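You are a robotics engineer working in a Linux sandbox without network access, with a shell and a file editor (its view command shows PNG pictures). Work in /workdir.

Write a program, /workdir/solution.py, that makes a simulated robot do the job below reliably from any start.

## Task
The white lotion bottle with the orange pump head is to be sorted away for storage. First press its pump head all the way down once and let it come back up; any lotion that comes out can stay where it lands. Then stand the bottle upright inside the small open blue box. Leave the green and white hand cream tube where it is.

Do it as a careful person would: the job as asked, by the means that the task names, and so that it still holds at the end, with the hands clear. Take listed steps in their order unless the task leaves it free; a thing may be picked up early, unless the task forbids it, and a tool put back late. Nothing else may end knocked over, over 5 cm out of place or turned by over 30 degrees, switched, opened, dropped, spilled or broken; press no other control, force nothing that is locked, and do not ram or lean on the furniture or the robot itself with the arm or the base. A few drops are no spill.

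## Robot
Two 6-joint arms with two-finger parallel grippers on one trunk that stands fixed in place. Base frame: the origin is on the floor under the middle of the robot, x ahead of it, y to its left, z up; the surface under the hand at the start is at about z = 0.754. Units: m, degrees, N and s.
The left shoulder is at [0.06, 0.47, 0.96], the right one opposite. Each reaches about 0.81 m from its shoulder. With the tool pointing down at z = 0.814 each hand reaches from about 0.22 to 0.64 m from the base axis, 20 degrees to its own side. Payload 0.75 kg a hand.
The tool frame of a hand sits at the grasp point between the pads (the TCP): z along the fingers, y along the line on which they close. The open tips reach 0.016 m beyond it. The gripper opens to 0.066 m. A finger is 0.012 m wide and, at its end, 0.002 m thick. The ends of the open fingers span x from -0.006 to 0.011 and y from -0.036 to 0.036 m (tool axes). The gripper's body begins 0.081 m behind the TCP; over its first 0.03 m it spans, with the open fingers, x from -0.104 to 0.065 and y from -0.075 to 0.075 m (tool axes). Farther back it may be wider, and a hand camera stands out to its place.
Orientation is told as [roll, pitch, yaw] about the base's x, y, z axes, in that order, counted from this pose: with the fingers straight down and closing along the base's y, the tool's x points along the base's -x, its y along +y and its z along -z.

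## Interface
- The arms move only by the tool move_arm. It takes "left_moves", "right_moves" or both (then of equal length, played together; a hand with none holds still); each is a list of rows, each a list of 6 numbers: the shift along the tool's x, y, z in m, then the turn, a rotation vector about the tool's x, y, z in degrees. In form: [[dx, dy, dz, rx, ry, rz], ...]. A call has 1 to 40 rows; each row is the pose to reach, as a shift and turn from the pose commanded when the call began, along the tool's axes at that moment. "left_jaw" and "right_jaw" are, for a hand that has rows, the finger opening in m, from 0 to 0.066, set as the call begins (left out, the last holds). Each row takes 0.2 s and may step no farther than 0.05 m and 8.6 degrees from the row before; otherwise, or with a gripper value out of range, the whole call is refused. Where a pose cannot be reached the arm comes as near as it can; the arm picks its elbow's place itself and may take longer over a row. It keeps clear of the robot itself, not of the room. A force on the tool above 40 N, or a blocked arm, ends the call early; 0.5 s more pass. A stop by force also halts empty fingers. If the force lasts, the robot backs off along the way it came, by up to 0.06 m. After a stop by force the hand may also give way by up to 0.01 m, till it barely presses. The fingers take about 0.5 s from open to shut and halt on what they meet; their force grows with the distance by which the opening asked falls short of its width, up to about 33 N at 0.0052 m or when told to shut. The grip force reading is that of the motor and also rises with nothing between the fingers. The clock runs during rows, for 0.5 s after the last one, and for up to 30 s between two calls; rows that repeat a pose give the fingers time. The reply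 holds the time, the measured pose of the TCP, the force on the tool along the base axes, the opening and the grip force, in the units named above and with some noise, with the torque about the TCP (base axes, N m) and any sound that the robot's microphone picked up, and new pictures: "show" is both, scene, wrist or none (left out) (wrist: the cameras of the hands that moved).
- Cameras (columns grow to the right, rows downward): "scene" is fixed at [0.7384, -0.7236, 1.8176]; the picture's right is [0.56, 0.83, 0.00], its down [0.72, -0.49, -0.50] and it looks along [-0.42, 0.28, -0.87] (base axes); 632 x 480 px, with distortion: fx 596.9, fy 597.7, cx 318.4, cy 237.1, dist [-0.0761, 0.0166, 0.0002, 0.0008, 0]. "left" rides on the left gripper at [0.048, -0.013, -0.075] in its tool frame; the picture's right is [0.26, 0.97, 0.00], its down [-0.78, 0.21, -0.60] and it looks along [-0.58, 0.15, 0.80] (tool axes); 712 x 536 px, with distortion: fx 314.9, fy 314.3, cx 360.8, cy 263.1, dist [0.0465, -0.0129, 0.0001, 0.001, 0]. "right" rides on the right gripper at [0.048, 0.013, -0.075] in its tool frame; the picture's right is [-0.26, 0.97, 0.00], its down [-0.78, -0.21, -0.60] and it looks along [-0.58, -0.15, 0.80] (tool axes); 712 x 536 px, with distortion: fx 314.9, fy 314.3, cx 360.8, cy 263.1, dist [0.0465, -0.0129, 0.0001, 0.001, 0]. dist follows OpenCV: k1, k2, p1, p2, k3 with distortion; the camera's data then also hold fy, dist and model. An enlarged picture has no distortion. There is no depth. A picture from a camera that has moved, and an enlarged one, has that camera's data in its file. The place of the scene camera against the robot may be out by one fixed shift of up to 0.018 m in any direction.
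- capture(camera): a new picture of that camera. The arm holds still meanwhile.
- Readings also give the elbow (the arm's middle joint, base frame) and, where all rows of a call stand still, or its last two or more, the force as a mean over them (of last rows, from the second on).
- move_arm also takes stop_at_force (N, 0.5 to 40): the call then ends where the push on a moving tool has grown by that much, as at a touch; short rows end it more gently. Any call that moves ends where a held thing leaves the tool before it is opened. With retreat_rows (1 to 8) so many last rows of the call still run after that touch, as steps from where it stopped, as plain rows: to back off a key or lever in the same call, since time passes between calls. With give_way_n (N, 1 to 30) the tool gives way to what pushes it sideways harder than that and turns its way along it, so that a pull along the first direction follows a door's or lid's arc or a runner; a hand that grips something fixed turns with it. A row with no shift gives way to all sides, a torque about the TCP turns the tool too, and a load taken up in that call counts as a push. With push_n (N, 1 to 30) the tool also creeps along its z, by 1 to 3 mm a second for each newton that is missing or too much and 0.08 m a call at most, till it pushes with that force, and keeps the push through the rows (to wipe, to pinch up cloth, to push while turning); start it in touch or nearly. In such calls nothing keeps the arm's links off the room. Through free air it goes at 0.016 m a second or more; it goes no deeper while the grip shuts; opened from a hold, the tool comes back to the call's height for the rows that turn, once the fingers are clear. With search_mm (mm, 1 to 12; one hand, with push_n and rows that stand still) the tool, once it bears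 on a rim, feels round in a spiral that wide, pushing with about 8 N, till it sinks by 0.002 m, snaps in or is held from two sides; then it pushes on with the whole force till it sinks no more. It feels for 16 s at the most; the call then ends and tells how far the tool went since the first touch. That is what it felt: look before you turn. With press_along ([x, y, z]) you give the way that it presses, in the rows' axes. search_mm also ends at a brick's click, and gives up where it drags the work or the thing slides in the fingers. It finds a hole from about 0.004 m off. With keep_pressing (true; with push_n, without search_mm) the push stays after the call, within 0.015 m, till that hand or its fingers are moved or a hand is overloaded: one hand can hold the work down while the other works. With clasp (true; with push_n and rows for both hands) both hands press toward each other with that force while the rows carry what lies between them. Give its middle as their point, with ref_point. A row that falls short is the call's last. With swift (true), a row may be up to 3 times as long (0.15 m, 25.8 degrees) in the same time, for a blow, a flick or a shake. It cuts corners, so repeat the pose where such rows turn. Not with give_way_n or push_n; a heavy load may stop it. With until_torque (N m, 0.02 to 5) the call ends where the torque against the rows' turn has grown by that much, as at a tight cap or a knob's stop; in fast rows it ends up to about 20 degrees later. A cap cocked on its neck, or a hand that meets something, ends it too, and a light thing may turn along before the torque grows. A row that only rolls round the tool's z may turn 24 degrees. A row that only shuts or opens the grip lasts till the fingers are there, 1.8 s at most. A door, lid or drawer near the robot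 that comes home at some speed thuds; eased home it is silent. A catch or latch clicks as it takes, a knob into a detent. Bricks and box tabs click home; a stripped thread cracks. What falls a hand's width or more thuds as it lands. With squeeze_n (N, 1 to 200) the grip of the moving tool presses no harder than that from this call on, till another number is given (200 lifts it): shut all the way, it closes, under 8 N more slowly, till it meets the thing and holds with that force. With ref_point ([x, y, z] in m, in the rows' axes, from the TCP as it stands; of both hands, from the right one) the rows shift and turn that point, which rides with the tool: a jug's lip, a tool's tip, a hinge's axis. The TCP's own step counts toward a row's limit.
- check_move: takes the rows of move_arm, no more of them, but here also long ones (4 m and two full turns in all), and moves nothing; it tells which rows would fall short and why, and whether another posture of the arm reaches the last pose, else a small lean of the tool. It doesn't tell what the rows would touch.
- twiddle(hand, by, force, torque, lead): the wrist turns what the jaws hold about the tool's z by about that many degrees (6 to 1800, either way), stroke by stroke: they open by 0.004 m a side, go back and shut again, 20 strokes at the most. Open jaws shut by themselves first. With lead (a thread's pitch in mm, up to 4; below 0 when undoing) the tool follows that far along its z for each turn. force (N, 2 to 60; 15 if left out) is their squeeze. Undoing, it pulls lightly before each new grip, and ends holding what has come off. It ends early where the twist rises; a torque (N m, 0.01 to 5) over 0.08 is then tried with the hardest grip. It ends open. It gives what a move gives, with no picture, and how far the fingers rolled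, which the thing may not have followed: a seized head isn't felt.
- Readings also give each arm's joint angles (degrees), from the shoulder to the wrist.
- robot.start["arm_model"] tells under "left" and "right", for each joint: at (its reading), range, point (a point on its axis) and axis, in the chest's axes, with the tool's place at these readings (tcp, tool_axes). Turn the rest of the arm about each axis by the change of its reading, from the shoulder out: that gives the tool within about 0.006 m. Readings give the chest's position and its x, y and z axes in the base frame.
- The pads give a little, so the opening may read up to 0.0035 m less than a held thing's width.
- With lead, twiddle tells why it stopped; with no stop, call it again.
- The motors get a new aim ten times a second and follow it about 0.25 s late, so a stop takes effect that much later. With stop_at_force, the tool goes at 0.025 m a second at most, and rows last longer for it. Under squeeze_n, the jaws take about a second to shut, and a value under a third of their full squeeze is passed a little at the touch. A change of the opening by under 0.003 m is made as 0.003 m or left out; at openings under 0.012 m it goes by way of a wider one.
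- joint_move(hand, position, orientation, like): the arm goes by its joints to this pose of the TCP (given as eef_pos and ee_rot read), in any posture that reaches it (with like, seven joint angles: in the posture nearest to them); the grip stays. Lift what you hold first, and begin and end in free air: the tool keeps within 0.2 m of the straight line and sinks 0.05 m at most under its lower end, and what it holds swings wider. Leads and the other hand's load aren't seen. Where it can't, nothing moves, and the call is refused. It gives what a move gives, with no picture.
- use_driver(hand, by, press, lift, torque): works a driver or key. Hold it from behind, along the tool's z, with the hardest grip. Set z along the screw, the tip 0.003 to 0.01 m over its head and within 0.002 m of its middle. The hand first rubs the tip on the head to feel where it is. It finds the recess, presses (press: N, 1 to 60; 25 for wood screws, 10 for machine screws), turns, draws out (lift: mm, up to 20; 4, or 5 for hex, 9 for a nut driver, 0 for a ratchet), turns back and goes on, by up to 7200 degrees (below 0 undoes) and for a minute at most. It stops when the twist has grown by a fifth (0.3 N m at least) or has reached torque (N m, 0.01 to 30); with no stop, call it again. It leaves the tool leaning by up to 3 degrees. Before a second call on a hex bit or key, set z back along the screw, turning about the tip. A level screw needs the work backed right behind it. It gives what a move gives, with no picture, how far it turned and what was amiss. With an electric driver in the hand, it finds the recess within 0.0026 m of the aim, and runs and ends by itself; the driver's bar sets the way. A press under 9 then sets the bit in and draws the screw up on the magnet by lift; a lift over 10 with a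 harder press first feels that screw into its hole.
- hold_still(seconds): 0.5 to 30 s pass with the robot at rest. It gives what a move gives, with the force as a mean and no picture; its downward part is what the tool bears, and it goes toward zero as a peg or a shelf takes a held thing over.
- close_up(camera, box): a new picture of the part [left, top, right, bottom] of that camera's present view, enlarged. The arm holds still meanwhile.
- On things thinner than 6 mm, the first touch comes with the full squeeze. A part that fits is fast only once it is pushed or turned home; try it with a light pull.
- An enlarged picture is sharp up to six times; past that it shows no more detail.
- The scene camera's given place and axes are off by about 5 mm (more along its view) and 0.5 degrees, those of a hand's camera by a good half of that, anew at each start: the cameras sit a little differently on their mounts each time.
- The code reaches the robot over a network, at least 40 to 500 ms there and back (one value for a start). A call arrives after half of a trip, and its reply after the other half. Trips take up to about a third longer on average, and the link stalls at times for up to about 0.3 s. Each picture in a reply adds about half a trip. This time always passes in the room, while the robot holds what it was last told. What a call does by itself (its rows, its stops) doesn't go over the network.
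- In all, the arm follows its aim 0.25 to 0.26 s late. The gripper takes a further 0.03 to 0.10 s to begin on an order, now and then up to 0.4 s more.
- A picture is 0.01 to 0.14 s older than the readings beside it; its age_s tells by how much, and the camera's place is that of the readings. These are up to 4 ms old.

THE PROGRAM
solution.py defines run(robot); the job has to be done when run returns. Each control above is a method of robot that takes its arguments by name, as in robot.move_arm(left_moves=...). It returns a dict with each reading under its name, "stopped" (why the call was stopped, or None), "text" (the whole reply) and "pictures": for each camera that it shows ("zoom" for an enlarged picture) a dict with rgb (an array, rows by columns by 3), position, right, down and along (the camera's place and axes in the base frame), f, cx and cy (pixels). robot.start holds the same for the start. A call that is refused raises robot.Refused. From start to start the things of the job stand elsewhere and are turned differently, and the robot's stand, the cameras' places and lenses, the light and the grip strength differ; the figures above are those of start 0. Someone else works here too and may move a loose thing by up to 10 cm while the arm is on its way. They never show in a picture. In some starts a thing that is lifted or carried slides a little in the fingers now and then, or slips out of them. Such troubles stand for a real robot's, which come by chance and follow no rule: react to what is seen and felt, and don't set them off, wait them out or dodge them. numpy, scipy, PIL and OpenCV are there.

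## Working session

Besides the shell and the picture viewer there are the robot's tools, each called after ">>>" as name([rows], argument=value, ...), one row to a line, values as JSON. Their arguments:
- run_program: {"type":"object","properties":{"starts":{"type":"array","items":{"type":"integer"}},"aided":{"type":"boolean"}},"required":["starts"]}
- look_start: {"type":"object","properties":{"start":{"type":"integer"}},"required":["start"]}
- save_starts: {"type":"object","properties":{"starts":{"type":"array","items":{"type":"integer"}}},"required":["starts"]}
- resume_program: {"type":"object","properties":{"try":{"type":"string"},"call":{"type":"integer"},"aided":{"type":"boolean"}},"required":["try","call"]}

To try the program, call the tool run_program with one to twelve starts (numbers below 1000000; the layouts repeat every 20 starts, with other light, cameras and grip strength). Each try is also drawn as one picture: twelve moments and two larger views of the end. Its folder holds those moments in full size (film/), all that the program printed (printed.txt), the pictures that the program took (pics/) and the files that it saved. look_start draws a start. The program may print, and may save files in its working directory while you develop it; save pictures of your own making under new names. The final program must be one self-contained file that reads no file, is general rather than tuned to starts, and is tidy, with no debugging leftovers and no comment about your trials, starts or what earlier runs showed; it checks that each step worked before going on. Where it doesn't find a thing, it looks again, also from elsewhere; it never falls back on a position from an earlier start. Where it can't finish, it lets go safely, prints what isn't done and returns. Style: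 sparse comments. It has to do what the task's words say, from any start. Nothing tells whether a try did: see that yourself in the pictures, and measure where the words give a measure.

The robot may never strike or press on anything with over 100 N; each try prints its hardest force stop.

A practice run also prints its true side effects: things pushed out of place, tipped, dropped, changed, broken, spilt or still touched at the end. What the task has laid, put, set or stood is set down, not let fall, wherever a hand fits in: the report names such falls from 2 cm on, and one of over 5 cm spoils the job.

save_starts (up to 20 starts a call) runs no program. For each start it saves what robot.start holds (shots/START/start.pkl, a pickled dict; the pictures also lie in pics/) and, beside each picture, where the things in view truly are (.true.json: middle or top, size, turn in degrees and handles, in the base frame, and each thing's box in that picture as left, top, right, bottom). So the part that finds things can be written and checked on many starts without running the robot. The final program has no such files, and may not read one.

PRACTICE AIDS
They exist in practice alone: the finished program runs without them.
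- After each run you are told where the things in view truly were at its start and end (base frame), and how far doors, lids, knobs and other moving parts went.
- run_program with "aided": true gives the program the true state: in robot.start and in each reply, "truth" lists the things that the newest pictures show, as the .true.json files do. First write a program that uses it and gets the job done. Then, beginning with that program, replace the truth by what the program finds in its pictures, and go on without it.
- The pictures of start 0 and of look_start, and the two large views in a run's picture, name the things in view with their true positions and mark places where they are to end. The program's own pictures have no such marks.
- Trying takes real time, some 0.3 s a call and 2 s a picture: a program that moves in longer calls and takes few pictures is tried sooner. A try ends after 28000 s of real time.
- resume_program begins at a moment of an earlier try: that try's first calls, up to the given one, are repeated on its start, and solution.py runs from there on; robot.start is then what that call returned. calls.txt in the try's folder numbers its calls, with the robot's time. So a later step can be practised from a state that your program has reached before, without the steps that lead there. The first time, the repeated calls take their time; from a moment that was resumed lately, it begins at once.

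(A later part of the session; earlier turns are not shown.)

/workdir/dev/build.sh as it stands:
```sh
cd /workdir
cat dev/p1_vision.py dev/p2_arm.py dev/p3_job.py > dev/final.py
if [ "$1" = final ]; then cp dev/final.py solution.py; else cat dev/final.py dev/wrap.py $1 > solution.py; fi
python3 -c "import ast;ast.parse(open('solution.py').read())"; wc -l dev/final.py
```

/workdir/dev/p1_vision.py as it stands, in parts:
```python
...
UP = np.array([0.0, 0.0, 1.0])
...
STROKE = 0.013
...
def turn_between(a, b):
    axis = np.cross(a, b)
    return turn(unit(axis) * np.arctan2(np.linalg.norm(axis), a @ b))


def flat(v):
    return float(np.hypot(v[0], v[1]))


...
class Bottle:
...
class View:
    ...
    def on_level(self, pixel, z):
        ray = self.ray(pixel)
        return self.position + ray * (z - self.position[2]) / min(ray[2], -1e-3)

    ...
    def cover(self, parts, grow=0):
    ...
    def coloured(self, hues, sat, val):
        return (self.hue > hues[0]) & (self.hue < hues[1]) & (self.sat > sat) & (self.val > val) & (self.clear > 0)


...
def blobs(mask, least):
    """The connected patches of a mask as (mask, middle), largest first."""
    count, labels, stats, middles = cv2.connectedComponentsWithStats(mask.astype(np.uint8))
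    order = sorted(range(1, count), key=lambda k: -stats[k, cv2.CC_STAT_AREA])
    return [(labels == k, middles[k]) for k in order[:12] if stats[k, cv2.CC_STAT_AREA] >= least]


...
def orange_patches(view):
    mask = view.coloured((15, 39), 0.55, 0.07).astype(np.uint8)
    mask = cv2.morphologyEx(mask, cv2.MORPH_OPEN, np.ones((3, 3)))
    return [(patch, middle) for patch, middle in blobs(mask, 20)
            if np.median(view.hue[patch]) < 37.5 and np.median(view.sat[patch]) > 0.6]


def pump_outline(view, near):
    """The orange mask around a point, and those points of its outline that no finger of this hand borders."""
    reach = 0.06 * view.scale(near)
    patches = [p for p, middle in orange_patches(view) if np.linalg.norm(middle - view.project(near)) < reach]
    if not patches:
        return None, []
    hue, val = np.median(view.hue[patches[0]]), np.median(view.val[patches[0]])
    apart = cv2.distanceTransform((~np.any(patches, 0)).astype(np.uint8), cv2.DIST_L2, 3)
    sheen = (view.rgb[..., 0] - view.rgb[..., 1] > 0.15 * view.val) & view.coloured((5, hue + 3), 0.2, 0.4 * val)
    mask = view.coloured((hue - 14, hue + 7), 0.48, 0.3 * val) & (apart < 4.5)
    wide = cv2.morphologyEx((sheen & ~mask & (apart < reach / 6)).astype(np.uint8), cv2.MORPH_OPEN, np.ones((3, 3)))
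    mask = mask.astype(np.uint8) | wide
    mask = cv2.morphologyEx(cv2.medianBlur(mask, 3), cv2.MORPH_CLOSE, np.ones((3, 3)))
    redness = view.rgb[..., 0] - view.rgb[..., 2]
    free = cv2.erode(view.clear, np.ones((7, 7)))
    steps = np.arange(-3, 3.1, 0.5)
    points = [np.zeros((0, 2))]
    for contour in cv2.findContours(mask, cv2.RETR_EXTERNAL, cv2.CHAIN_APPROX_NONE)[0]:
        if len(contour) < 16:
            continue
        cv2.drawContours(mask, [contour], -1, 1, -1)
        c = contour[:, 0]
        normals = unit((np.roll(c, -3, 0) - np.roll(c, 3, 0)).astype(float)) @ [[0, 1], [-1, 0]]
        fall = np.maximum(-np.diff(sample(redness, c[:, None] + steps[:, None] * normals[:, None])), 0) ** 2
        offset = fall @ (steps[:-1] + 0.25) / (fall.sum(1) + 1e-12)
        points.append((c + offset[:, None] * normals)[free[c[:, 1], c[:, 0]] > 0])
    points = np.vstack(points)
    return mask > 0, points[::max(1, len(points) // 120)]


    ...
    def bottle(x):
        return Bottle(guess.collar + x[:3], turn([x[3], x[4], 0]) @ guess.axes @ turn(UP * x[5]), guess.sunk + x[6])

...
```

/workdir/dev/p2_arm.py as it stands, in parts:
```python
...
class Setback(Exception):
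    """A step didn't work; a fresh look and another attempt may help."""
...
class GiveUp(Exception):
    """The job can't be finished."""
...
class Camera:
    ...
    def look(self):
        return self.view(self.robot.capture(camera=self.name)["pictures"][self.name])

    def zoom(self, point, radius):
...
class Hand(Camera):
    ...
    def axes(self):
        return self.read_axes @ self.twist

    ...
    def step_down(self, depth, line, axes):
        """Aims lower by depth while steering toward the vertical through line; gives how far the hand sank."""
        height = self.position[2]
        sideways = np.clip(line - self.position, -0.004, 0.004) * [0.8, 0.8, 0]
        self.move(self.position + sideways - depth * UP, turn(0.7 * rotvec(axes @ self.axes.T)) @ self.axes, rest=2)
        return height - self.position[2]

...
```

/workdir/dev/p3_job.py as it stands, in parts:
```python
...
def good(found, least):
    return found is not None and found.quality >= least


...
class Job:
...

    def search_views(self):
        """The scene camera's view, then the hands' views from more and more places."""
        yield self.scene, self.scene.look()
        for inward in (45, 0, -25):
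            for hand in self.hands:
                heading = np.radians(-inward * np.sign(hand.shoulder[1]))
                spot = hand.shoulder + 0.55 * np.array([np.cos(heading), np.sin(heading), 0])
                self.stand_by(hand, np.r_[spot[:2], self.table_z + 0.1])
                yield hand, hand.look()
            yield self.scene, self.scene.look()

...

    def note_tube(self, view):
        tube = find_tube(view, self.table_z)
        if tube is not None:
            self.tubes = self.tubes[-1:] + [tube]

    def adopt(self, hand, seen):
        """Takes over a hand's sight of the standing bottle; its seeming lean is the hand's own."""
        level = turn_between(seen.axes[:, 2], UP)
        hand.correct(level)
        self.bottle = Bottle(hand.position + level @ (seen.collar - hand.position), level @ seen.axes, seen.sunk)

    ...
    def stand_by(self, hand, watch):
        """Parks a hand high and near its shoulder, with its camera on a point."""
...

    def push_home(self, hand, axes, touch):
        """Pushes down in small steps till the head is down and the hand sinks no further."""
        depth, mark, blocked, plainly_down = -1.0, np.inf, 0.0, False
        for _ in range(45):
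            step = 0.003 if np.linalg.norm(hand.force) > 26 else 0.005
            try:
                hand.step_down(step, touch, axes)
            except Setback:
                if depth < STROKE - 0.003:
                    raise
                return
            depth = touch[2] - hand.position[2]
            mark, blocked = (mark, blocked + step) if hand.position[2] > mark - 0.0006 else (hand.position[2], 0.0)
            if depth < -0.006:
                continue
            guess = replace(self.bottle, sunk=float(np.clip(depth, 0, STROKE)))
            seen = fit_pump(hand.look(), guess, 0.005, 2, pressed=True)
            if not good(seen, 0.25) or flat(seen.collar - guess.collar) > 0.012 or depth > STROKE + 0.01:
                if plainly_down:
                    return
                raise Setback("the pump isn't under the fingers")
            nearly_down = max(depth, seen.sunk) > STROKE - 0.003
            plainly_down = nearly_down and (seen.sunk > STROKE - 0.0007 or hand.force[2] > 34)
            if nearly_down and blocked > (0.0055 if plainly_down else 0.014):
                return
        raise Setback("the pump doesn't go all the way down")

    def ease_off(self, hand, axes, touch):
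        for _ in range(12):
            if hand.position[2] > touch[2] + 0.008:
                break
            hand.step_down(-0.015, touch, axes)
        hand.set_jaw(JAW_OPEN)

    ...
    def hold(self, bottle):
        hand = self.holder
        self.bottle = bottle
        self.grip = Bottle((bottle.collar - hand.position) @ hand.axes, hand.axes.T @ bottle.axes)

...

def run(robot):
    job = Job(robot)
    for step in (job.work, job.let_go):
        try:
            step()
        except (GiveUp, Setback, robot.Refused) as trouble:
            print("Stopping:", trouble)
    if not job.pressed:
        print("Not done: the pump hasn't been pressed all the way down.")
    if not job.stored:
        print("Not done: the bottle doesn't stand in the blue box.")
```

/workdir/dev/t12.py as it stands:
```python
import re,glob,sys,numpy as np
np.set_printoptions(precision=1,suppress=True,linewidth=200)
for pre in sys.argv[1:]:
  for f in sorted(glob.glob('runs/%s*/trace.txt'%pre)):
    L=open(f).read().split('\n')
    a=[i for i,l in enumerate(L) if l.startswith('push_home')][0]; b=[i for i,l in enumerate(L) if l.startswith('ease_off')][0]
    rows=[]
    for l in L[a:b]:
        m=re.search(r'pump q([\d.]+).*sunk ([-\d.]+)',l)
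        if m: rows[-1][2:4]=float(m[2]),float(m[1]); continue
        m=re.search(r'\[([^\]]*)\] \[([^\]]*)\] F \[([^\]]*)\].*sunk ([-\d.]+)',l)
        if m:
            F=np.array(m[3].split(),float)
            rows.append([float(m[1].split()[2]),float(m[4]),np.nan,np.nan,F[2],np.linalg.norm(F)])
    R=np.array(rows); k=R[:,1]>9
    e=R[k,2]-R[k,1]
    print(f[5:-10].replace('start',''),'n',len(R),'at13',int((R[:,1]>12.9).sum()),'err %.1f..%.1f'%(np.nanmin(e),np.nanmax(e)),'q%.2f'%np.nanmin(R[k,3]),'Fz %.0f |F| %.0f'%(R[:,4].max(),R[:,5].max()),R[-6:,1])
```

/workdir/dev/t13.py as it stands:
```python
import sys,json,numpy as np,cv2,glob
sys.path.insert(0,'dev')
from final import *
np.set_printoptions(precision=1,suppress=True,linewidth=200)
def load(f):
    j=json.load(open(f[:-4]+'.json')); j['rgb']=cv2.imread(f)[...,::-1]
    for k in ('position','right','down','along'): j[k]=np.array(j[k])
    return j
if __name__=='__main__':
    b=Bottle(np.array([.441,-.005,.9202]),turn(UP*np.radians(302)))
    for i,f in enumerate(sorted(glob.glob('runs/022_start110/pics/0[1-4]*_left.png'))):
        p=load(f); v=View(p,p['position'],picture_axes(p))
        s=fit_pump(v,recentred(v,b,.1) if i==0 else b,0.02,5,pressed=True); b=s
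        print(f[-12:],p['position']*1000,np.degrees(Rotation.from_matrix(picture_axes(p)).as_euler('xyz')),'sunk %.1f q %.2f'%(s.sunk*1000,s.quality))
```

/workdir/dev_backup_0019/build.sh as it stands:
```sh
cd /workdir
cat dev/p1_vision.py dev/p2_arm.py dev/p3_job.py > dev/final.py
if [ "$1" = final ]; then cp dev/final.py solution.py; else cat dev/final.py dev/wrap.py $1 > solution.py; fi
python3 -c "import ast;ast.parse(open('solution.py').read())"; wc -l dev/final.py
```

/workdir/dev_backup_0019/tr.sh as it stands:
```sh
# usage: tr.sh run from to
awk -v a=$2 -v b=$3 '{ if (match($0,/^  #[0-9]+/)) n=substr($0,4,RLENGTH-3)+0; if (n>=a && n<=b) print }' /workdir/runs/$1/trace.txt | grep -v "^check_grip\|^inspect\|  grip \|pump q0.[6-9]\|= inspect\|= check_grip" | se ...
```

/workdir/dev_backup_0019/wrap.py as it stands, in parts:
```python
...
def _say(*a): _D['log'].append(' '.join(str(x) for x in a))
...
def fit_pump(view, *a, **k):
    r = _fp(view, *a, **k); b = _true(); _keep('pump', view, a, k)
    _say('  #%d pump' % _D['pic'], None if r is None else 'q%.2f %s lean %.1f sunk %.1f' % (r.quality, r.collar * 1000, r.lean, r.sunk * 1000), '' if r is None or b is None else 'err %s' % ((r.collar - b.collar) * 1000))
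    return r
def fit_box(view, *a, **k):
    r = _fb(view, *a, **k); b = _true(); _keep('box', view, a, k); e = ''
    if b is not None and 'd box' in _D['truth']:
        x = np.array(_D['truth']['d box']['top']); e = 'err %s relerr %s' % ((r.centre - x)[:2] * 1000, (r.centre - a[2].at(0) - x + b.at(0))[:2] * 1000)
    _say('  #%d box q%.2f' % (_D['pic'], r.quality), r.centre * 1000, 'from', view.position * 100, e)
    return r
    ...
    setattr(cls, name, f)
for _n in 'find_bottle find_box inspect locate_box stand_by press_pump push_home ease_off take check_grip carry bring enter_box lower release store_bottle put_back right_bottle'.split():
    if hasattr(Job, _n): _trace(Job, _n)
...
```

View /workdir/v/a.png

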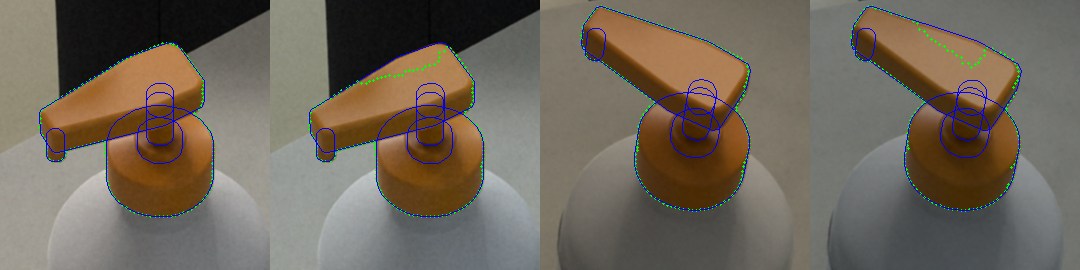

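```bash
cd /workdir && sed -i 's|(apart < reach / 6)|(apart < reach / 4)|' dev/p1_vision.py && sed -n '170,300p;395,410p;465,475p' runs/023_start1234/trace.txt | grep " F \|^take\|^release\|^lower\|^enter" | sed "s/stopped in row \([0-9]*\) ([a-z]* hand): the/STOP\1/; s/on the tool passed its l[a-z]*//; s/\['foot-box/fb/; s/'\]//; s/ sunk -*0.0$//; s/  */ /g" | cut -c1-165 | awk 'NR%2==1 || /STOP|take|enter/'; cat > dev/t18.py <<'EOF'
import sys,pickle; sys.path.insert(0,'dev')
from t13 import *
F=pickle.load(open('runs/023_start1234/fits.pkl','rb'))
last=None
for e in F:
    t=e['truth'].get('ottle')
    if t and not e['held'] and (t['centre'],t['yaw'])!=last: last=(t['centre'],t['yaw']); print(e['call'],last)
EOF
python3 dev/t18.py; sed -n 1,40p dev/t5.py
```

```text
release
 #103 112.4 l 6 [533.5 38.8 910.3] [ -3. -43. -39.7] F [ 17.8 -14.7 -3.5] w 0.0659 0.1 j4,25 | [552. 25. 910.7] lean 0.0
 #105 116.5 l 10 [487. 80.2 995.2] [ -2.7 -45.8 -40.5] F [ 15.6 -13.2 -1.8] w 0.0659 0.1 j4,26 | [552. 25. 910.7] lean 0.0
 #108 119.4 l 3 [ 481.5 85.3 1010.7] [ -2.8 -45.8 -40.4] F [ 13.4 -11.6 -1.8] w 0.0659 0.0 j4,28 | [552. 25. 910.7] lean 0.0
 #115 126.6 l 4 [ 238.1 297.7 1101. ] [ -3.7 -23.1 -42.3] F [ 1.9 -2.1 -9.3] w 0.0659 0.1 j4,76 | [552. 25. 910.7] lean 0.0
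 #125 133.1 l 4 [ 267. 258.9 1120.6] [ -2.1 -38.1 -44. ] F [-1.3 -0.8 7.7] w 0.0659 0.0 j2,59 | [552. 25. 910.7] lean 0.0
take right tilt 60 heads [45.6 14.5] cost 11.3
 #126 137.0 r 16 [483. -40.2 996.3] [ -8.2 -56.7 53.9] F [-10.1 -12.5 0.1] w 0.0659 0.0 j-9,10 | [552. 25. 910.7] lean 0.0
 #129 140.1 r 3 [469.7 -58.5 990.9] [ -9.7 -57.8 55.2] F [11.6 14.7 -2. ] w 0.0659 0.3 j-17,5 | [552. 25. 910.7] lean 0.0
 #132 144.5 r 3 [513.7 -15.2 945.5] [ -9.9 -57.6 55.1] F [ -8.4 -14.7 1.9] w 0.0659 0.0 j-21,5 | [552. 25. 910.7] lean 0.0
 #135 148.1 r 6 [534.6 7.7 918. ] [ -9. -56.7 54.6] F [-13.8 -15.7 1. ] w 0.0659 0.0 j-12,8 | [552. 25. 910.7] lean 0.0
 #138 151.4 r 4 [548.7 20.2 907.8] [-10.8 -58.4 55.9] F [ -9.2 -12.9 5.4] w 0.0659 0.1 j-19,6 | [552. 25. 910.7] lean 0.0
 #142 156.2 r 6 [548.7 19.2 907.9] [ -9.6 -56.2 54.8] F [-3.7 -5.6 -9. ] w 0.0323 33.0 j-11,10 fb [-39. 136. -4.3] | [552. 24. 910.7] lean 0.0
 #146 159.8 r 3 [547.3 20.2 916.6] [ -9.3 -55.5 55.2] F [ 5.9 5.4 -17.6] w 0.0323 32.9 j-6,12 fb [-41.9 135.1 4.8] | [550.7 24.7 919.7] lean 0.8
 #152 164.1 r 2 [551.8 17.7 920.5] [-10. -55.7 55.2] F [ 0.8 -0.2 -0.6] w 0.0323 33.5 j-8,13 STOP2 force fb [-36. 133.1 8.8] | [555. 22.7 923.7] lean 0.5
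enter_box 
 #161 171.8 r 7 [548.1 13.8 918.3] [ -8.6 -51.2 53.7] F [ 5.6 6.1 -0.1] w 0.0323 33.1 j-6,19 STOP5 force fb [-49.3 120. 5.8] | [551.6 18.7 920.2] lean 5.1
 #167 176.4 r 7 [547.7 12.7 917.4] [ -8.3 -50.8 53.2] F [ 4. 3.4 -0.2] w 0.0323 33.3 j-6,20 STOP7 force fb [-51.1 117.9 5. ] | [551.3 17.3 919.2] lean 5.6
 #211 212.4 r 3 [ 584.7 -112.4 976.9] [ -9.8 -55.9 24.5] F [12.8 11.7 -8.7] w 0.0323 32.5 j-56,29 fb [-3.7 2. 62.3] | [ 588.1 -110. 977.2] lean 0.3
 #243 246.2 l 2 [ 236.1 293.6 1101.6] [ -2. -23.9 -39.9] F [ 2.2 0.2 -10.1] w 0.0659 0.1 j-0,75 | [557. 8. 910.7] lean 0.0
take right tilt 60 heads [54.2 53.8] cost 2.3
 #249 252.2 r 3 [ 480.5 -68.6 1000.9] [-10.6 -58.7 55.4] F [11.9 12.5 -2.5] w 0.0659 0.1 j-9,5 | [557. 8. 910.7] lean 0.0
 #251 254.1 r 3 [ 482.4 -70.9 1002.2] [-11.5 -59. 58.1] F [11.6 11. -5.3] w 0.0659 0.2 j20,5 | [557. 8. 910.7] lean 0.0
2 ([0.567, 0.211, 0.834], -56.0)
29 ([0.566, 0.211, 0.834], -56.0)
31 ([0.567, 0.211, 0.834], -56.0)
33 ([0.566, 0.211, 0.835], -56.0)
35 ([0.566, 0.212, 0.835], -56.0)
39 ([0.566, 0.211, 0.835], -56.0)
43 ([0.566, 0.211, 0.834], -56.0)
107 ([0.552, 0.025, 0.834], -51.0)
239 ([0.557, 0.008, 0.834], -83.0)
304 ([0.593, -0.113, 0.838], -84.0)
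import sys,pickle,time,json
exec(open('dev/p1_vision.py').read()+open('dev/p2_arm.py').read())
class Rb: pass
for i in range(20):
    r=Rb(); r.start=pickle.load(open(f'shots/{i}/start.pkl','rb')); T={}
    for c in ['scene','right','left']:
        for x in json.load(open(f'shots/{i}/pics/000_{c}.true.json'))['things']: T[x['name'][-5:]]=x
    hands=[Hand(r,'left'),Hand(r,'right')]
    b=Bottle(np.array(T[' pump']['handles'][0])-[0,0,.04],turn(UP*np.radians(T['ottle']['yaw']+180))); box=Box(np.array(T['d box']['top'])-[0,0,.004],0,1)
    tubes=[np.array(T[' tube']['centre'])-[0,0,.07]] if ' tube' in T else []
    h,ax=plan_press(hands,b); o='%d press %s %.0f'%(i,h.name,np.degrees(np.arccos(-ax[2,2]))); t=time.time()
    for k in range(3):
        p,fin=plan_leg(hands,b,box,tubes); sp=[np.linalg.norm(p.path[j]+(COLLAR_MID+CARRY_HEIGHT)*UP-.204*tool_axes(p.headings[j],p.tilt)[:,2]-p.hand.shoulder) for j in(0,-1)]
        o+=' | %s tilt %d skew %.0f %.0f cost %.1f room %.1f span %.3f %.3f'%(p.hand.name,p.tilt,p.headings[0]-p.hand.heading(b.collar),p.headings[-1]-p.hand.heading(p.path[-1]),p.cost,1000*nozzle_room(b,tool_axes(p.headings[0],p.tilt)),*sp)
        if fin: break
        o+=' @%s'%p.path[-1][:2].round(2)
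        b=Bottle(p.path[-1]+COLLAR_MID*UP,turn(np.radians(p.headings[-1]-p.headings[0])*UP)@b.axes)
    print(o,'%.1fs'%(time.time()-t))
```

```bash
cd /workdir && python3 - <<'EOF'
p='dev/p3_job.py'
s=open(p).read()
a=s.index("    def search_views(self):"); b=s.index("    def note_tube")
s=s[:a]+'''    def search_views(self, leads):
        """The scene camera's view, then the hands' views of the doubtful places found and of more and more others."""
        yield self.scene, self.scene.look()
        for inward in (45, 0, -25):
            places = [(min(self.hands, key=lambda hand: flat(lead - hand.shoulder)), lead)
                      for lead in leads if lead[0] > 0.05][:1]
            leads.clear()
            for hand in self.hands:
                heading = np.radians(-inward * np.sign(hand.shoulder[1]))
                spot = hand.shoulder + 0.55 * np.array([np.cos(heading), np.sin(heading), 0])
                places.append((hand, np.r_[spot[:2], self.table_z + 0.1]))
            for hand, place in places:
                self.stand_by(hand, place)
                yield self.scene, self.scene.look()
                yield hand, hand.look()

    def find_bottle(self):
        leads = [self.bottle.collar] if self.bottle else []
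        for camera, view in self.search_views(leads):
            for _, pixel in orange_patches(view)[:3]:
                middle = view.on_level(pixel, self.table_z + 0.185)
                if flat(middle) > 1.3:
                    continue
                fixed = camera is self.scene
                seen = fit_pump(camera.zoom(middle, 0.07), Bottle(middle - 0.02 * UP, np.eye(3)),
                                [0.04, 0.04, 0.012 if fixed else 0.03], 1 if fixed else 5, any_yaw=True)
                if good(seen, 0.5):
                    self.bottle = replace(seen, axes=turn_between(seen.axes[:, 2], UP) @ seen.axes)
                    if not fixed:
                        self.adopt(camera, seen)
                    return
                leads.append(middle)
        raise GiveUp("no upright bottle is to be seen")

    def find_box(self):
        leads = [self.box.centre] if self.box else []
        for camera, view in self.search_views(leads):
            blue = view.coloured((208, 232), 0.42, 0.06)
            for _, pixel in blobs(blue & ~view.cover([self.bottle.place(BODY)], 3), 10)[:4]:
                guess = view.on_level(pixel, self.table_z + 0.03) - 0.03 * UP
                rough = fit_box(view, guess, 0.09, self.bottle) if flat(guess) < 1.3 else None
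                if good(rough, 0.12):
                    box = fit_box(camera.zoom(rough.centre + 0.03 * UP, 0.11), rough.centre, 0.03, self.bottle)
                    if good(box, 0.3):
                        self.box = box
                        return
                    leads.append(rough.centre)
        raise GiveUp("the blue box is not to be seen")

'''+s[b:]
a=s.index("    def push_home("); b=s.index("    def ease_off")
s=s[:a]+'''    def head_travel(self, hand, depth):
        """How far the head is seen to be down, with the fingers at a depth below where they first touch it."""
        if depth < -0.006:
            return depth
        guess = replace(self.bottle, sunk=float(np.clip(depth, 0, STROKE)))
        seen = fit_pump(hand.look(), guess, 0.005, 2, pressed=True)
        if not good(seen, 0.25) or flat(seen.collar - guess.collar) > 0.012 or depth > STROKE + 0.012:
            raise Setback("the pump isn't under the fingers")
        return seen.sunk

    def push_home(self, hand, axes, touch):
        """Pushes in small steps till the head is seen to be down and a clearly harder push takes it no further."""
        sunk, mark, blocked = 0.0, -np.inf, 0.0
        for _ in range(60):
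            step = 0.003 if np.linalg.norm(hand.force) > 26 else 0.005
            try:
                hand.step_down(step, touch, axes)
                sunk = self.head_travel(hand, touch[2] - hand.position[2])
            except Setback:
                if sunk < STROKE - 0.002:
                    raise
                return
            mark, blocked = (sunk, 0.0) if sunk > mark + 0.0004 else (mark, blocked + step)
            hard = hand.force[2] > 30 or np.linalg.norm(hand.force) > 35
            enough = (0.0055 if hard else 0.019) + (0 if sunk > STROKE - 0.0012 else 0.02)
            if sunk > max(STROKE - 0.003, mark - 0.0005) and blocked > enough:
                return
        raise Setback("the pump doesn't go all the way down")

'''+s[b:]
s=s.replace('''        hand = self.holder
        for _ in range(8):
            if not self.locate_box''','''        hand = self.holder
        for _ in range(14):
            if not self.locate_box''')
s=s.replace('''    def ease_off(self, hand, axes, touch):
''','''    @staticmethod
    def ease_off(hand, axes, touch):
''')
open(p,'w').write(s)
p='dev/wrap.py'
s=open(p).read()
s=s.replace("push_home ease_off take","push_home await_rise take")
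s=s.replace("def run(robot):\n","_eo = Job.ease_off\ndef _ease(*a): _say('ease_off'); return _eo(*a)\nJob.ease_off = staticmethod(_ease)\ndef run(robot):\n")
open(p,'w').write(s)
EOF
sh dev/build.sh
```

```text
1224 dev/final.py
```

>>> run_program(starts=[110,130,139,141,150,159,164,174,177,188], aided=true)

```text
start 110: the program ran to its end; ended at 121 s after 117 calls; force stops 0; side effects: none; picture: runs/024_start110/film.png
truly, at the start (base frame, m): body lotion pump bottle pump middle [0.446, -0.014, 0.954], slid to -0.0 (shut 0.0, open 0.013); body lotion pump bottle middle [0.441, -0.005, 0.844], turned 122.0 degrees; card box top [0.566, -0.087, 0.759], turned -49.0 degrees; hand cream tube middle [0.275, 0.088, 0.825], turned -51.0 degrees
truly, at the end (base frame, m): body lotion pump bottle pump middle [0.571, -0.093, 0.958], slid to -0.0 (shut 0.0, open 0.013); body lotion pump bottle middle [0.566, -0.084, 0.848], turned 118.0 degrees; card box top [0.566, -0.087, 0.759], turned -49.0 degrees; hand cream tube middle [0.275, 0.088, 0.825], turned -51.0 degrees
truly, parts that move: body lotion pump bottle pump slides from 0 (shut) to 13 (open) mm: -0 at the start, -0 to 13 on the way, -0 at the end; binder clip jaw turns from 0 (shut) to 40 (open) degrees: -0 at the start, -0 to -0 on the way, -0 at the end
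maxF 27 cpu 9 presses 1 presslean 0.6 lean 1.6 later sunk 0.0 rim [3.7 0.7] final [0.  3.  0.2]

start 130: the program ran to its end; ended at 108 s after 126 calls; force stops 0; side effects: none; picture: runs/024_start130/film.png
truly, at the start (base frame, m): body lotion pump bottle pump middle [0.446, -0.013, 0.951], slid to -0.0 (shut 0.0, open 0.013); body lotion pump bottle middle [0.441, -0.005, 0.841], turned 122.0 degrees; card box top [0.566, -0.087, 0.757], turned -49.0 degrees; hand cream tube middle [0.275, 0.088, 0.823], turned -51.0 degrees
truly, at the end (base frame, m): body lotion pump bottle pump middle [0.574, -0.093, 0.955], slid to -0.0 (shut 0.0, open 0.013); body lotion pump bottle middle [0.569, -0.084, 0.845], turned 118.0 degrees; card box top [0.566, -0.087, 0.757], turned -49.0 degrees; hand cream tube middle [0.275, 0.088, 0.823], turned -51.0 degrees
truly, parts that move: body lotion pump bottle pump slides from 0 (shut) to 13 (open) mm: -0 at the start, -0 to 13 on the way, -0 at the end; binder clip jaw turns from 0 (shut) to 40 (open) degrees: -0 at the start, -0 to -0 on the way, -0 at the end
maxF 32 cpu 8 presses 1 presslean 1.0 lean 2.1 later sunk 0.0 rim [1.7 2. ] final [ 3.   3.  -0.3]

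start 139: the program ran to its end; ended at 116 s after 114 calls; force stops 0; side effects: none; picture: runs/024_start139/film.png
truly, at the start (base frame, m): body lotion pump bottle pump middle [0.325, 0.266, 0.95], slid to -0.0 (shut 0.0, open 0.013); body lotion pump bottle middle [0.329, 0.275, 0.84], turned 64.0 degrees; card box top [0.603, 0.391, 0.755], turned -169.0 degrees; hand cream tube middle [0.115, 0.373, 0.829], turned 8.0 degrees; gift box middle [0.603, 0.391, 0.777], turned -169.0 degrees
truly, at the end (base frame, m): body lotion pump bottle pump middle [0.606, 0.38, 0.954], slid to -0.0 (shut 0.0, open 0.013); body lotion pump bottle middle [0.603, 0.389, 0.844], turned 104.0 degrees; binder clip middle [0.564, 0.58, 1.149], turned 86.0 degrees; binder clip jaw middle [0.571, 0.58, 1.158], turned to -0.0 degrees (shut 0.0, open 40.0); hand cream tube middle [0.115, 0.369, 0.832], turned 10.0 degrees; bandage roll middle [0.55, 0.71, 1.164]; glue stick middle [0.648, 0.57, 1.19], turned -84.0 degrees; muscle gel tube middle [0.639, 0.649, 1.197], turned -84.0 degrees; oil dropper bottle middle [0.631, 0.719, 1.181], turned -76.0 degrees; lid middle [0.631, 0.719, 1.216], turned -76.0 degrees
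truly, parts that move: body lotion pump bottle pump slides from 0 (shut) to 13 (open) mm: -0 at the start, -0 to 13 on the way, -0 at the end; binder clip jaw turns from 0 (shut) to 40 (open) degrees: -0 at the start, -0 to -0 on the way, -0 at the end
maxF 35 cpu 10 presses 1 presslean 1.3 lean 2.4 later sunk 0.0 rim [2. 1.] final [ 0.  -2.  -0.8]

start 141: the program ran to its end; ended at 172 s after 125 calls; force stops 0; side effects: none; picture: runs/024_start141/film.png
truly, at the start (base frame, m): body lotion pump bottle pump middle [0.365, 0.04, 0.943], slid to -0.0 (shut 0.0, open 0.013); body lotion pump bottle middle [0.359, 0.048, 0.833], turned 128.0 degrees; card box top [0.549, 0.0, 0.749], turned -25.0 degrees; hand cream tube middle [0.305, 0.154, 0.815], turned -51.0 degrees
truly, at the end (base frame, m): body lotion pump bottle pump middle [0.558, -0.004, 0.947], slid to -0.0 (shut 0.0, open 0.013); body lotion pump bottle middle [0.549, 0.0, 0.837], turned 157.0 degrees; card box top [0.549, 0.0, 0.749], turned -25.0 degrees; hand cream tube middle [0.305, 0.154, 0.815], turned -51.0 degrees
truly, parts that move: body lotion pump bottle pump slides from 0 (shut) to 13 (open) mm: -0 at the start, -0 to 13 on the way, -0 at the end; binder clip jaw turns from 0 (shut) to 40 (open) degrees: -0 at the start, -0 to -0 on the way, -0 at the end
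maxF 31 cpu 9 presses 1 presslean 1.0 lean 3.6 later sunk 0.0 rim [-0.1 -1.5] final [ 0.   0.  -0.3]

start 150: the program ran to its end; ended at 118 s after 127 calls; force stops 0; side effects: none; picture: runs/024_start150/film.png
truly, at the start (base frame, m): body lotion pump bottle pump middle [0.446, -0.014, 0.945], slid to -0.0 (shut 0.0, open 0.013); body lotion pump bottle middle [0.441, -0.005, 0.836], turned 122.0 degrees; card box top [0.566, -0.087, 0.751], turned -49.0 degrees; hand cream tube middle [0.275, 0.088, 0.817], turned -51.0 degrees
truly, at the end (base frame, m): body lotion pump bottle pump middle [0.572, -0.094, 0.949], slid to -0.0 (shut 0.0, open 0.013); body lotion pump bottle middle [0.566, -0.087, 0.84], turned 129.0 degrees; card box top [0.566, -0.087, 0.751], turned -49.0 degrees; hand cream tube middle [0.275, 0.088, 0.817], turned -51.0 degrees
truly, parts that move: body lotion pump bottle pump slides from 0 (shut) to 13 (open) mm: -0 at the start, -0 to 13 on the way, -0 at the end; binder clip jaw turns from 0 (shut) to 40 (open) degrees: -0 at the start, -0 to -0 on the way, -0 at the end
maxF 31 cpu 9 presses 1 presslean 0.9 lean 2.9 later sunk 0.0 rim [0.9 0.9] final [0.  0.  0.2]

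start 159: the program ran to its end; ended at 96 s after 111 calls; force stops 0; side effects: none; picture: runs/024_start159/film.png
truly, at the start (base frame, m): body lotion pump bottle pump middle [0.325, 0.266, 0.943], slid to -0.0 (shut 0.0, open 0.013); body lotion pump bottle middle [0.329, 0.275, 0.833], turned 64.0 degrees; card box top [0.603, 0.391, 0.749], turned -169.0 degrees; binder clip middle [0.564, 0.58, 1.143], turned 86.0 degrees; binder clip jaw middle [0.571, 0.58, 1.151], turned to -0.0 degrees (shut 0.0, open 40.0); hand cream tube middle [0.114, 0.368, 0.836], turned 16.0 degrees; glue stick middle [0.648, 0.57, 1.183], turned -84.0 degrees
truly, at the end (base frame, m): body lotion pump bottle pump middle [0.605, 0.379, 0.947], slid to -0.0 (shut 0.0, open 0.013); body lotion pump bottle middle [0.603, 0.388, 0.837], turned 103.0 degrees; binder clip middle [0.564, 0.58, 1.143], turned 86.0 degrees; binder clip jaw middle [0.571, 0.58, 1.151], turned to -0.0 degrees (shut 0.0, open 40.0); hand cream tube middle [0.112, 0.367, 0.832], turned 16.0 degrees; bandage roll middle [0.55, 0.71, 1.158]; glue stick middle [0.648, 0.57, 1.183], turned -84.0 degrees; muscle gel tube middle [0.639, 0.649, 1.191], turned -84.0 degrees; oil dropper bottle middle [0.631, 0.719, 1.175], turned -76.0 degrees; lid middle [0.631, 0.719, 1.209], turned -76.0 degrees
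truly, parts that move: body lotion pump bottle pump slides from 0 (shut) to 13 (open) mm: -0 at the start, -0 to 13 on the way, -0 at the end; binder clip jaw turns from 0 (shut) to 40 (open) degrees: -0 at the start, -0 to -0 on the way, -0 at the end
maxF 33 cpu 9 presses 1 presslean 1.6 lean 2.7 later sunk 0.0 rim [0.1 2.5] final [ 0.  -3.  -0.3]

start 164: the program ran to its end; ended at 124 s after 146 calls; force stops 0; side effects: none; picture: runs/024_start164/film.png
truly, at the start (base frame, m): body lotion pump bottle pump middle [0.469, 0.179, 0.942], slid to -0.0 (shut 0.0, open 0.013); body lotion pump bottle middle [0.478, 0.183, 0.832], turned 24.0 degrees; card box top [0.486, -0.056, 0.747], turned -102.0 degrees; hand cream tube middle [0.321, 0.26, 0.813], turned -44.0 degrees; gift box middle [0.486, -0.056, 0.769], turned -102.0 degrees
truly, at the end (base frame, m): body lotion pump bottle pump middle [0.475, -0.065, 0.946], slid to -0.0 (shut 0.0, open 0.013); body lotion pump bottle middle [0.484, -0.06, 0.836], turned 28.0 degrees; hand cream tube middle [0.321, 0.26, 0.813], turned -44.0 degrees
truly, parts that move: body lotion pump bottle pump slides from 0 (shut) to 13 (open) mm: -0 at the start, -0 to 13 on the way, -0 at the end
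maxF 34 cpu 10 presses 1 presslean 2.2 lean 3.4 later sunk 0.0 rim [ 0.7 -1. ] final [-2.  -4.   0.2]

start 174: the program ran to its end; ended at 163 s after 175 calls; force stops 0; side effects: none; picture: runs/024_start174/film.png
truly, at the start (base frame, m): body lotion pump bottle pump middle [0.561, 0.219, 0.941], slid to -0.0 (shut 0.0, open 0.013); body lotion pump bottle middle [0.567, 0.211, 0.832], turned -56.0 degrees; card box top [0.591, -0.112, 0.747], turned 101.0 degrees; hand cream tube middle [0.455, 0.241, 0.813], turned -49.0 degrees
truly, at the end (base frame, m): body lotion pump bottle pump middle [0.584, -0.106, 0.945], slid to -0.0 (shut 0.0, open 0.013); body lotion pump bottle middle [0.59, -0.114, 0.836], turned -54.0 degrees; card box top [0.591, -0.112, 0.747], turned 101.0 degrees; hand cream tube middle [0.455, 0.241, 0.813], turned -49.0 degrees
truly, parts that move: body lotion pump bottle pump slides from 0 (shut) to 13 (open) mm: -0 at the start, -0 to 13 on the way, -0 at the end; binder clip jaw turns from 0 (shut) to 40 (open) degrees: -0 at the start, -0 to -0 on the way, -0 at the end
maxF 34 cpu 14 presses 1 presslean 1.4 lean 3.6 later sunk 0.0 rim [ 3.7 -0.3] final [-1.  -2.   0.2]

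start 177: the program ran to its end; ended at 102 s after 112 calls; force stops 0; side effects: none; picture: runs/024_start177/film.png
truly, at the start (base frame, m): body lotion pump bottle pump middle [0.426, 0.274, 0.952], slid to -0.0 (shut 0.0, open 0.013); body lotion pump bottle middle [0.416, 0.272, 0.842], turned -170.0 degrees; card box top [0.399, 0.102, 0.758], turned -118.0 degrees; hand cream tube middle [0.232, 0.336, 0.824], turned -44.0 degrees
truly, at the end (base frame, m): body lotion pump bottle pump middle [0.409, 0.1, 0.956], slid to -0.0 (shut 0.0, open 0.013); body lotion pump bottle middle [0.399, 0.101, 0.846], turned 172.0 degrees; card box top [0.399, 0.102, 0.758], turned -118.0 degrees; hand cream tube middle [0.232, 0.336, 0.824], turned -44.0 degrees
truly, parts that move: body lotion pump bottle pump slides from 0 (shut) to 13 (open) mm: -0 at the start, -0 to 13 on the way, -0 at the end
maxF 31 cpu 8 presses 1 presslean 1.3 lean 2.3 later sunk 0.0 rim [ 1.9 -3.3] final [ 0.  -1.  -0.3]

start 188: the program ran to its end; ended at 144 s after 125 calls; force stops 0; side effects: none; picture: runs/024_start188/film.png
truly, at the start (base frame, m): body lotion pump bottle pump middle [0.228, 0.201, 0.945], slid to -0.0 (shut 0.0, open 0.013); body lotion pump bottle middle [0.23, 0.191, 0.835], turned -79.0 degrees; card box top [0.503, 0.041, 0.751], turned 173.0 degrees; hand cream tube middle [0.198, 0.325, 0.817], turned -43.0 degrees
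truly, at the end (base frame, m): body lotion pump bottle pump middle [0.498, 0.048, 0.949], slid to -0.0 (shut 0.0, open 0.013); body lotion pump bottle middle [0.505, 0.041, 0.839], turned -46.0 degrees; card box top [0.503, 0.041, 0.751], turned 173.0 degrees; hand cream tube middle [0.198, 0.325, 0.817], turned -43.0 degrees
truly, parts that move: body lotion pump bottle pump slides from 0 (shut) to 13 (open) mm: -0 at the start, -0 to 13 on the way, -0 at the end; binder clip jaw turns from 0 (shut) to 40 (open) degrees: -0 at the start, -0 to -0 on the way, -0 at the end
maxF 33 cpu 11 presses 1 presslean 1.6 lean 3.7 later sunk 0.0 rim [ 5.3 -2.9] final [ 2.   0.  -0.3]
```

View /workdir/runs/024_start139/film.png

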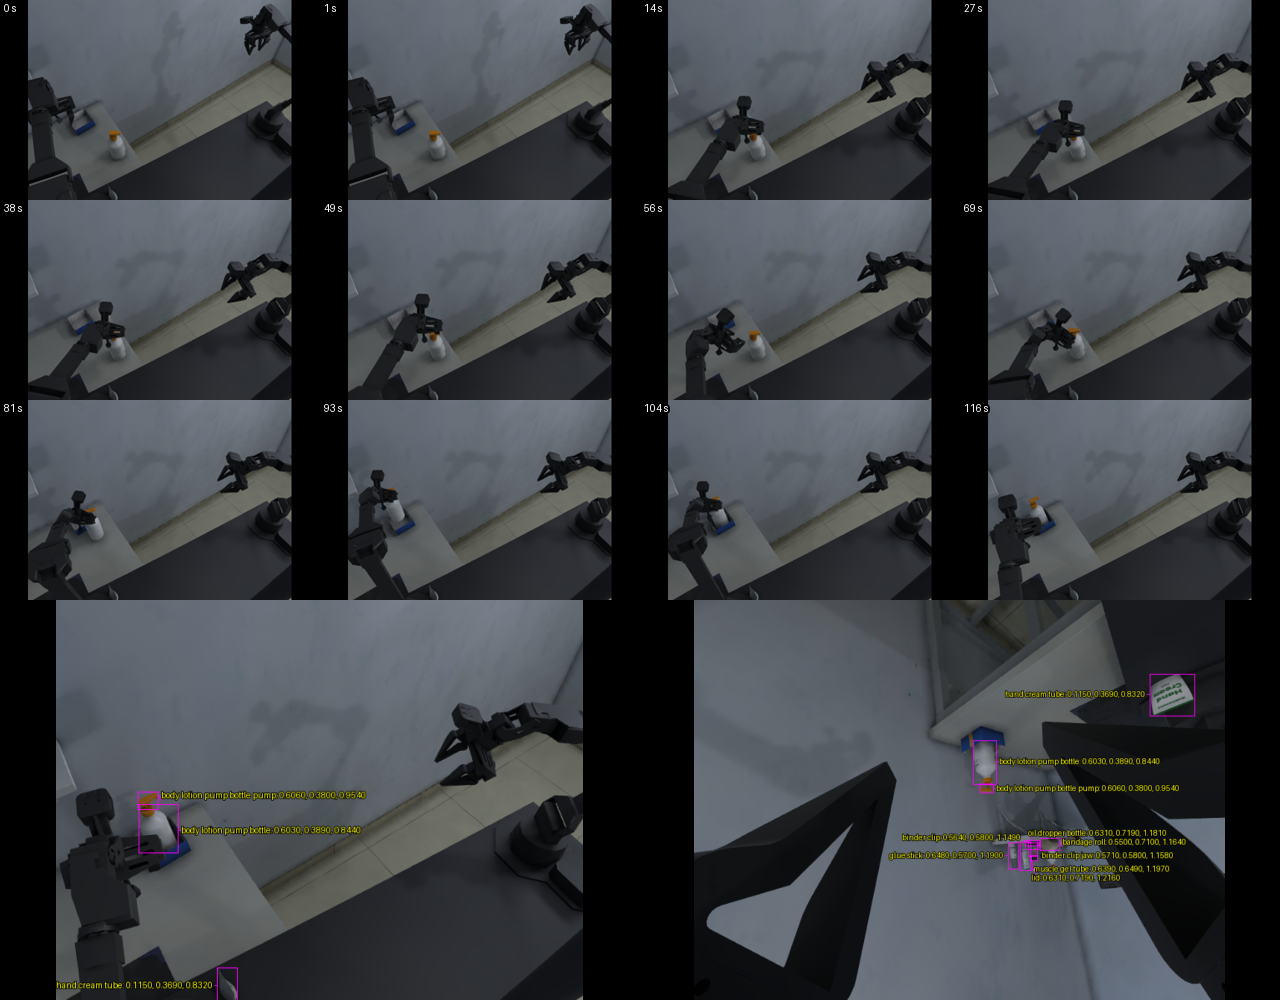

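```bash
cd /workdir && python3 dev/t12.py 024
```

```text
024_110 n 17 at13 4 err -0.5..-0.2 q0.97 Fz 25 |F| 27 [11.8 12.7 13.  13.  13.  13. ]
024_130 n 19 at13 6 err 0.3..0.6 q0.98 Fz 32 |F| 32 [13. 13. 13. 13. 13. 13.]
024_139 n 13 at13 3 err 0.0..0.1 q0.97 Fz 31 |F| 35 [ 8.9 10.7 12.5 13.  13.  13. ]
024_141 n 17 at13 3 err -0.3..0.0 q0.97 Fz 31 |F| 31 [10.6 11.3 12.4 13.  13.  13. ]
024_150 n 19 at13 6 err -0.5..-0.4 q0.97 Fz 29 |F| 31 [13. 13. 13. 13. 13. 13.]
024_159 n 12 at13 3 err -0.3..-0.2 q0.96 Fz 32 |F| 33 [ 7.8  9.1 11.2 13.  13.  13. ]
024_164 n 19 at13 4 err 0.2..0.5 q0.98 Fz 32 |F| 34 [11.4 12.7 13.  13.  13.  13. ]
024_174 n 21 at13 8 err 0.4..0.5 q0.98 Fz 32 |F| 34 [13. 13. 13. 13. 13. 13.]
024_177 n 13 at13 3 err -0.2..0.1 q0.98 Fz 30 |F| 31 [ 8.2  9.7 11.8 13.  13.  13. ]
024_188 n 12 at13 3 err -0.2..-0.1 q0.98 Fz 32 |F| 33 [ 7.   9.  11.3 13.  13.  13. ]
```

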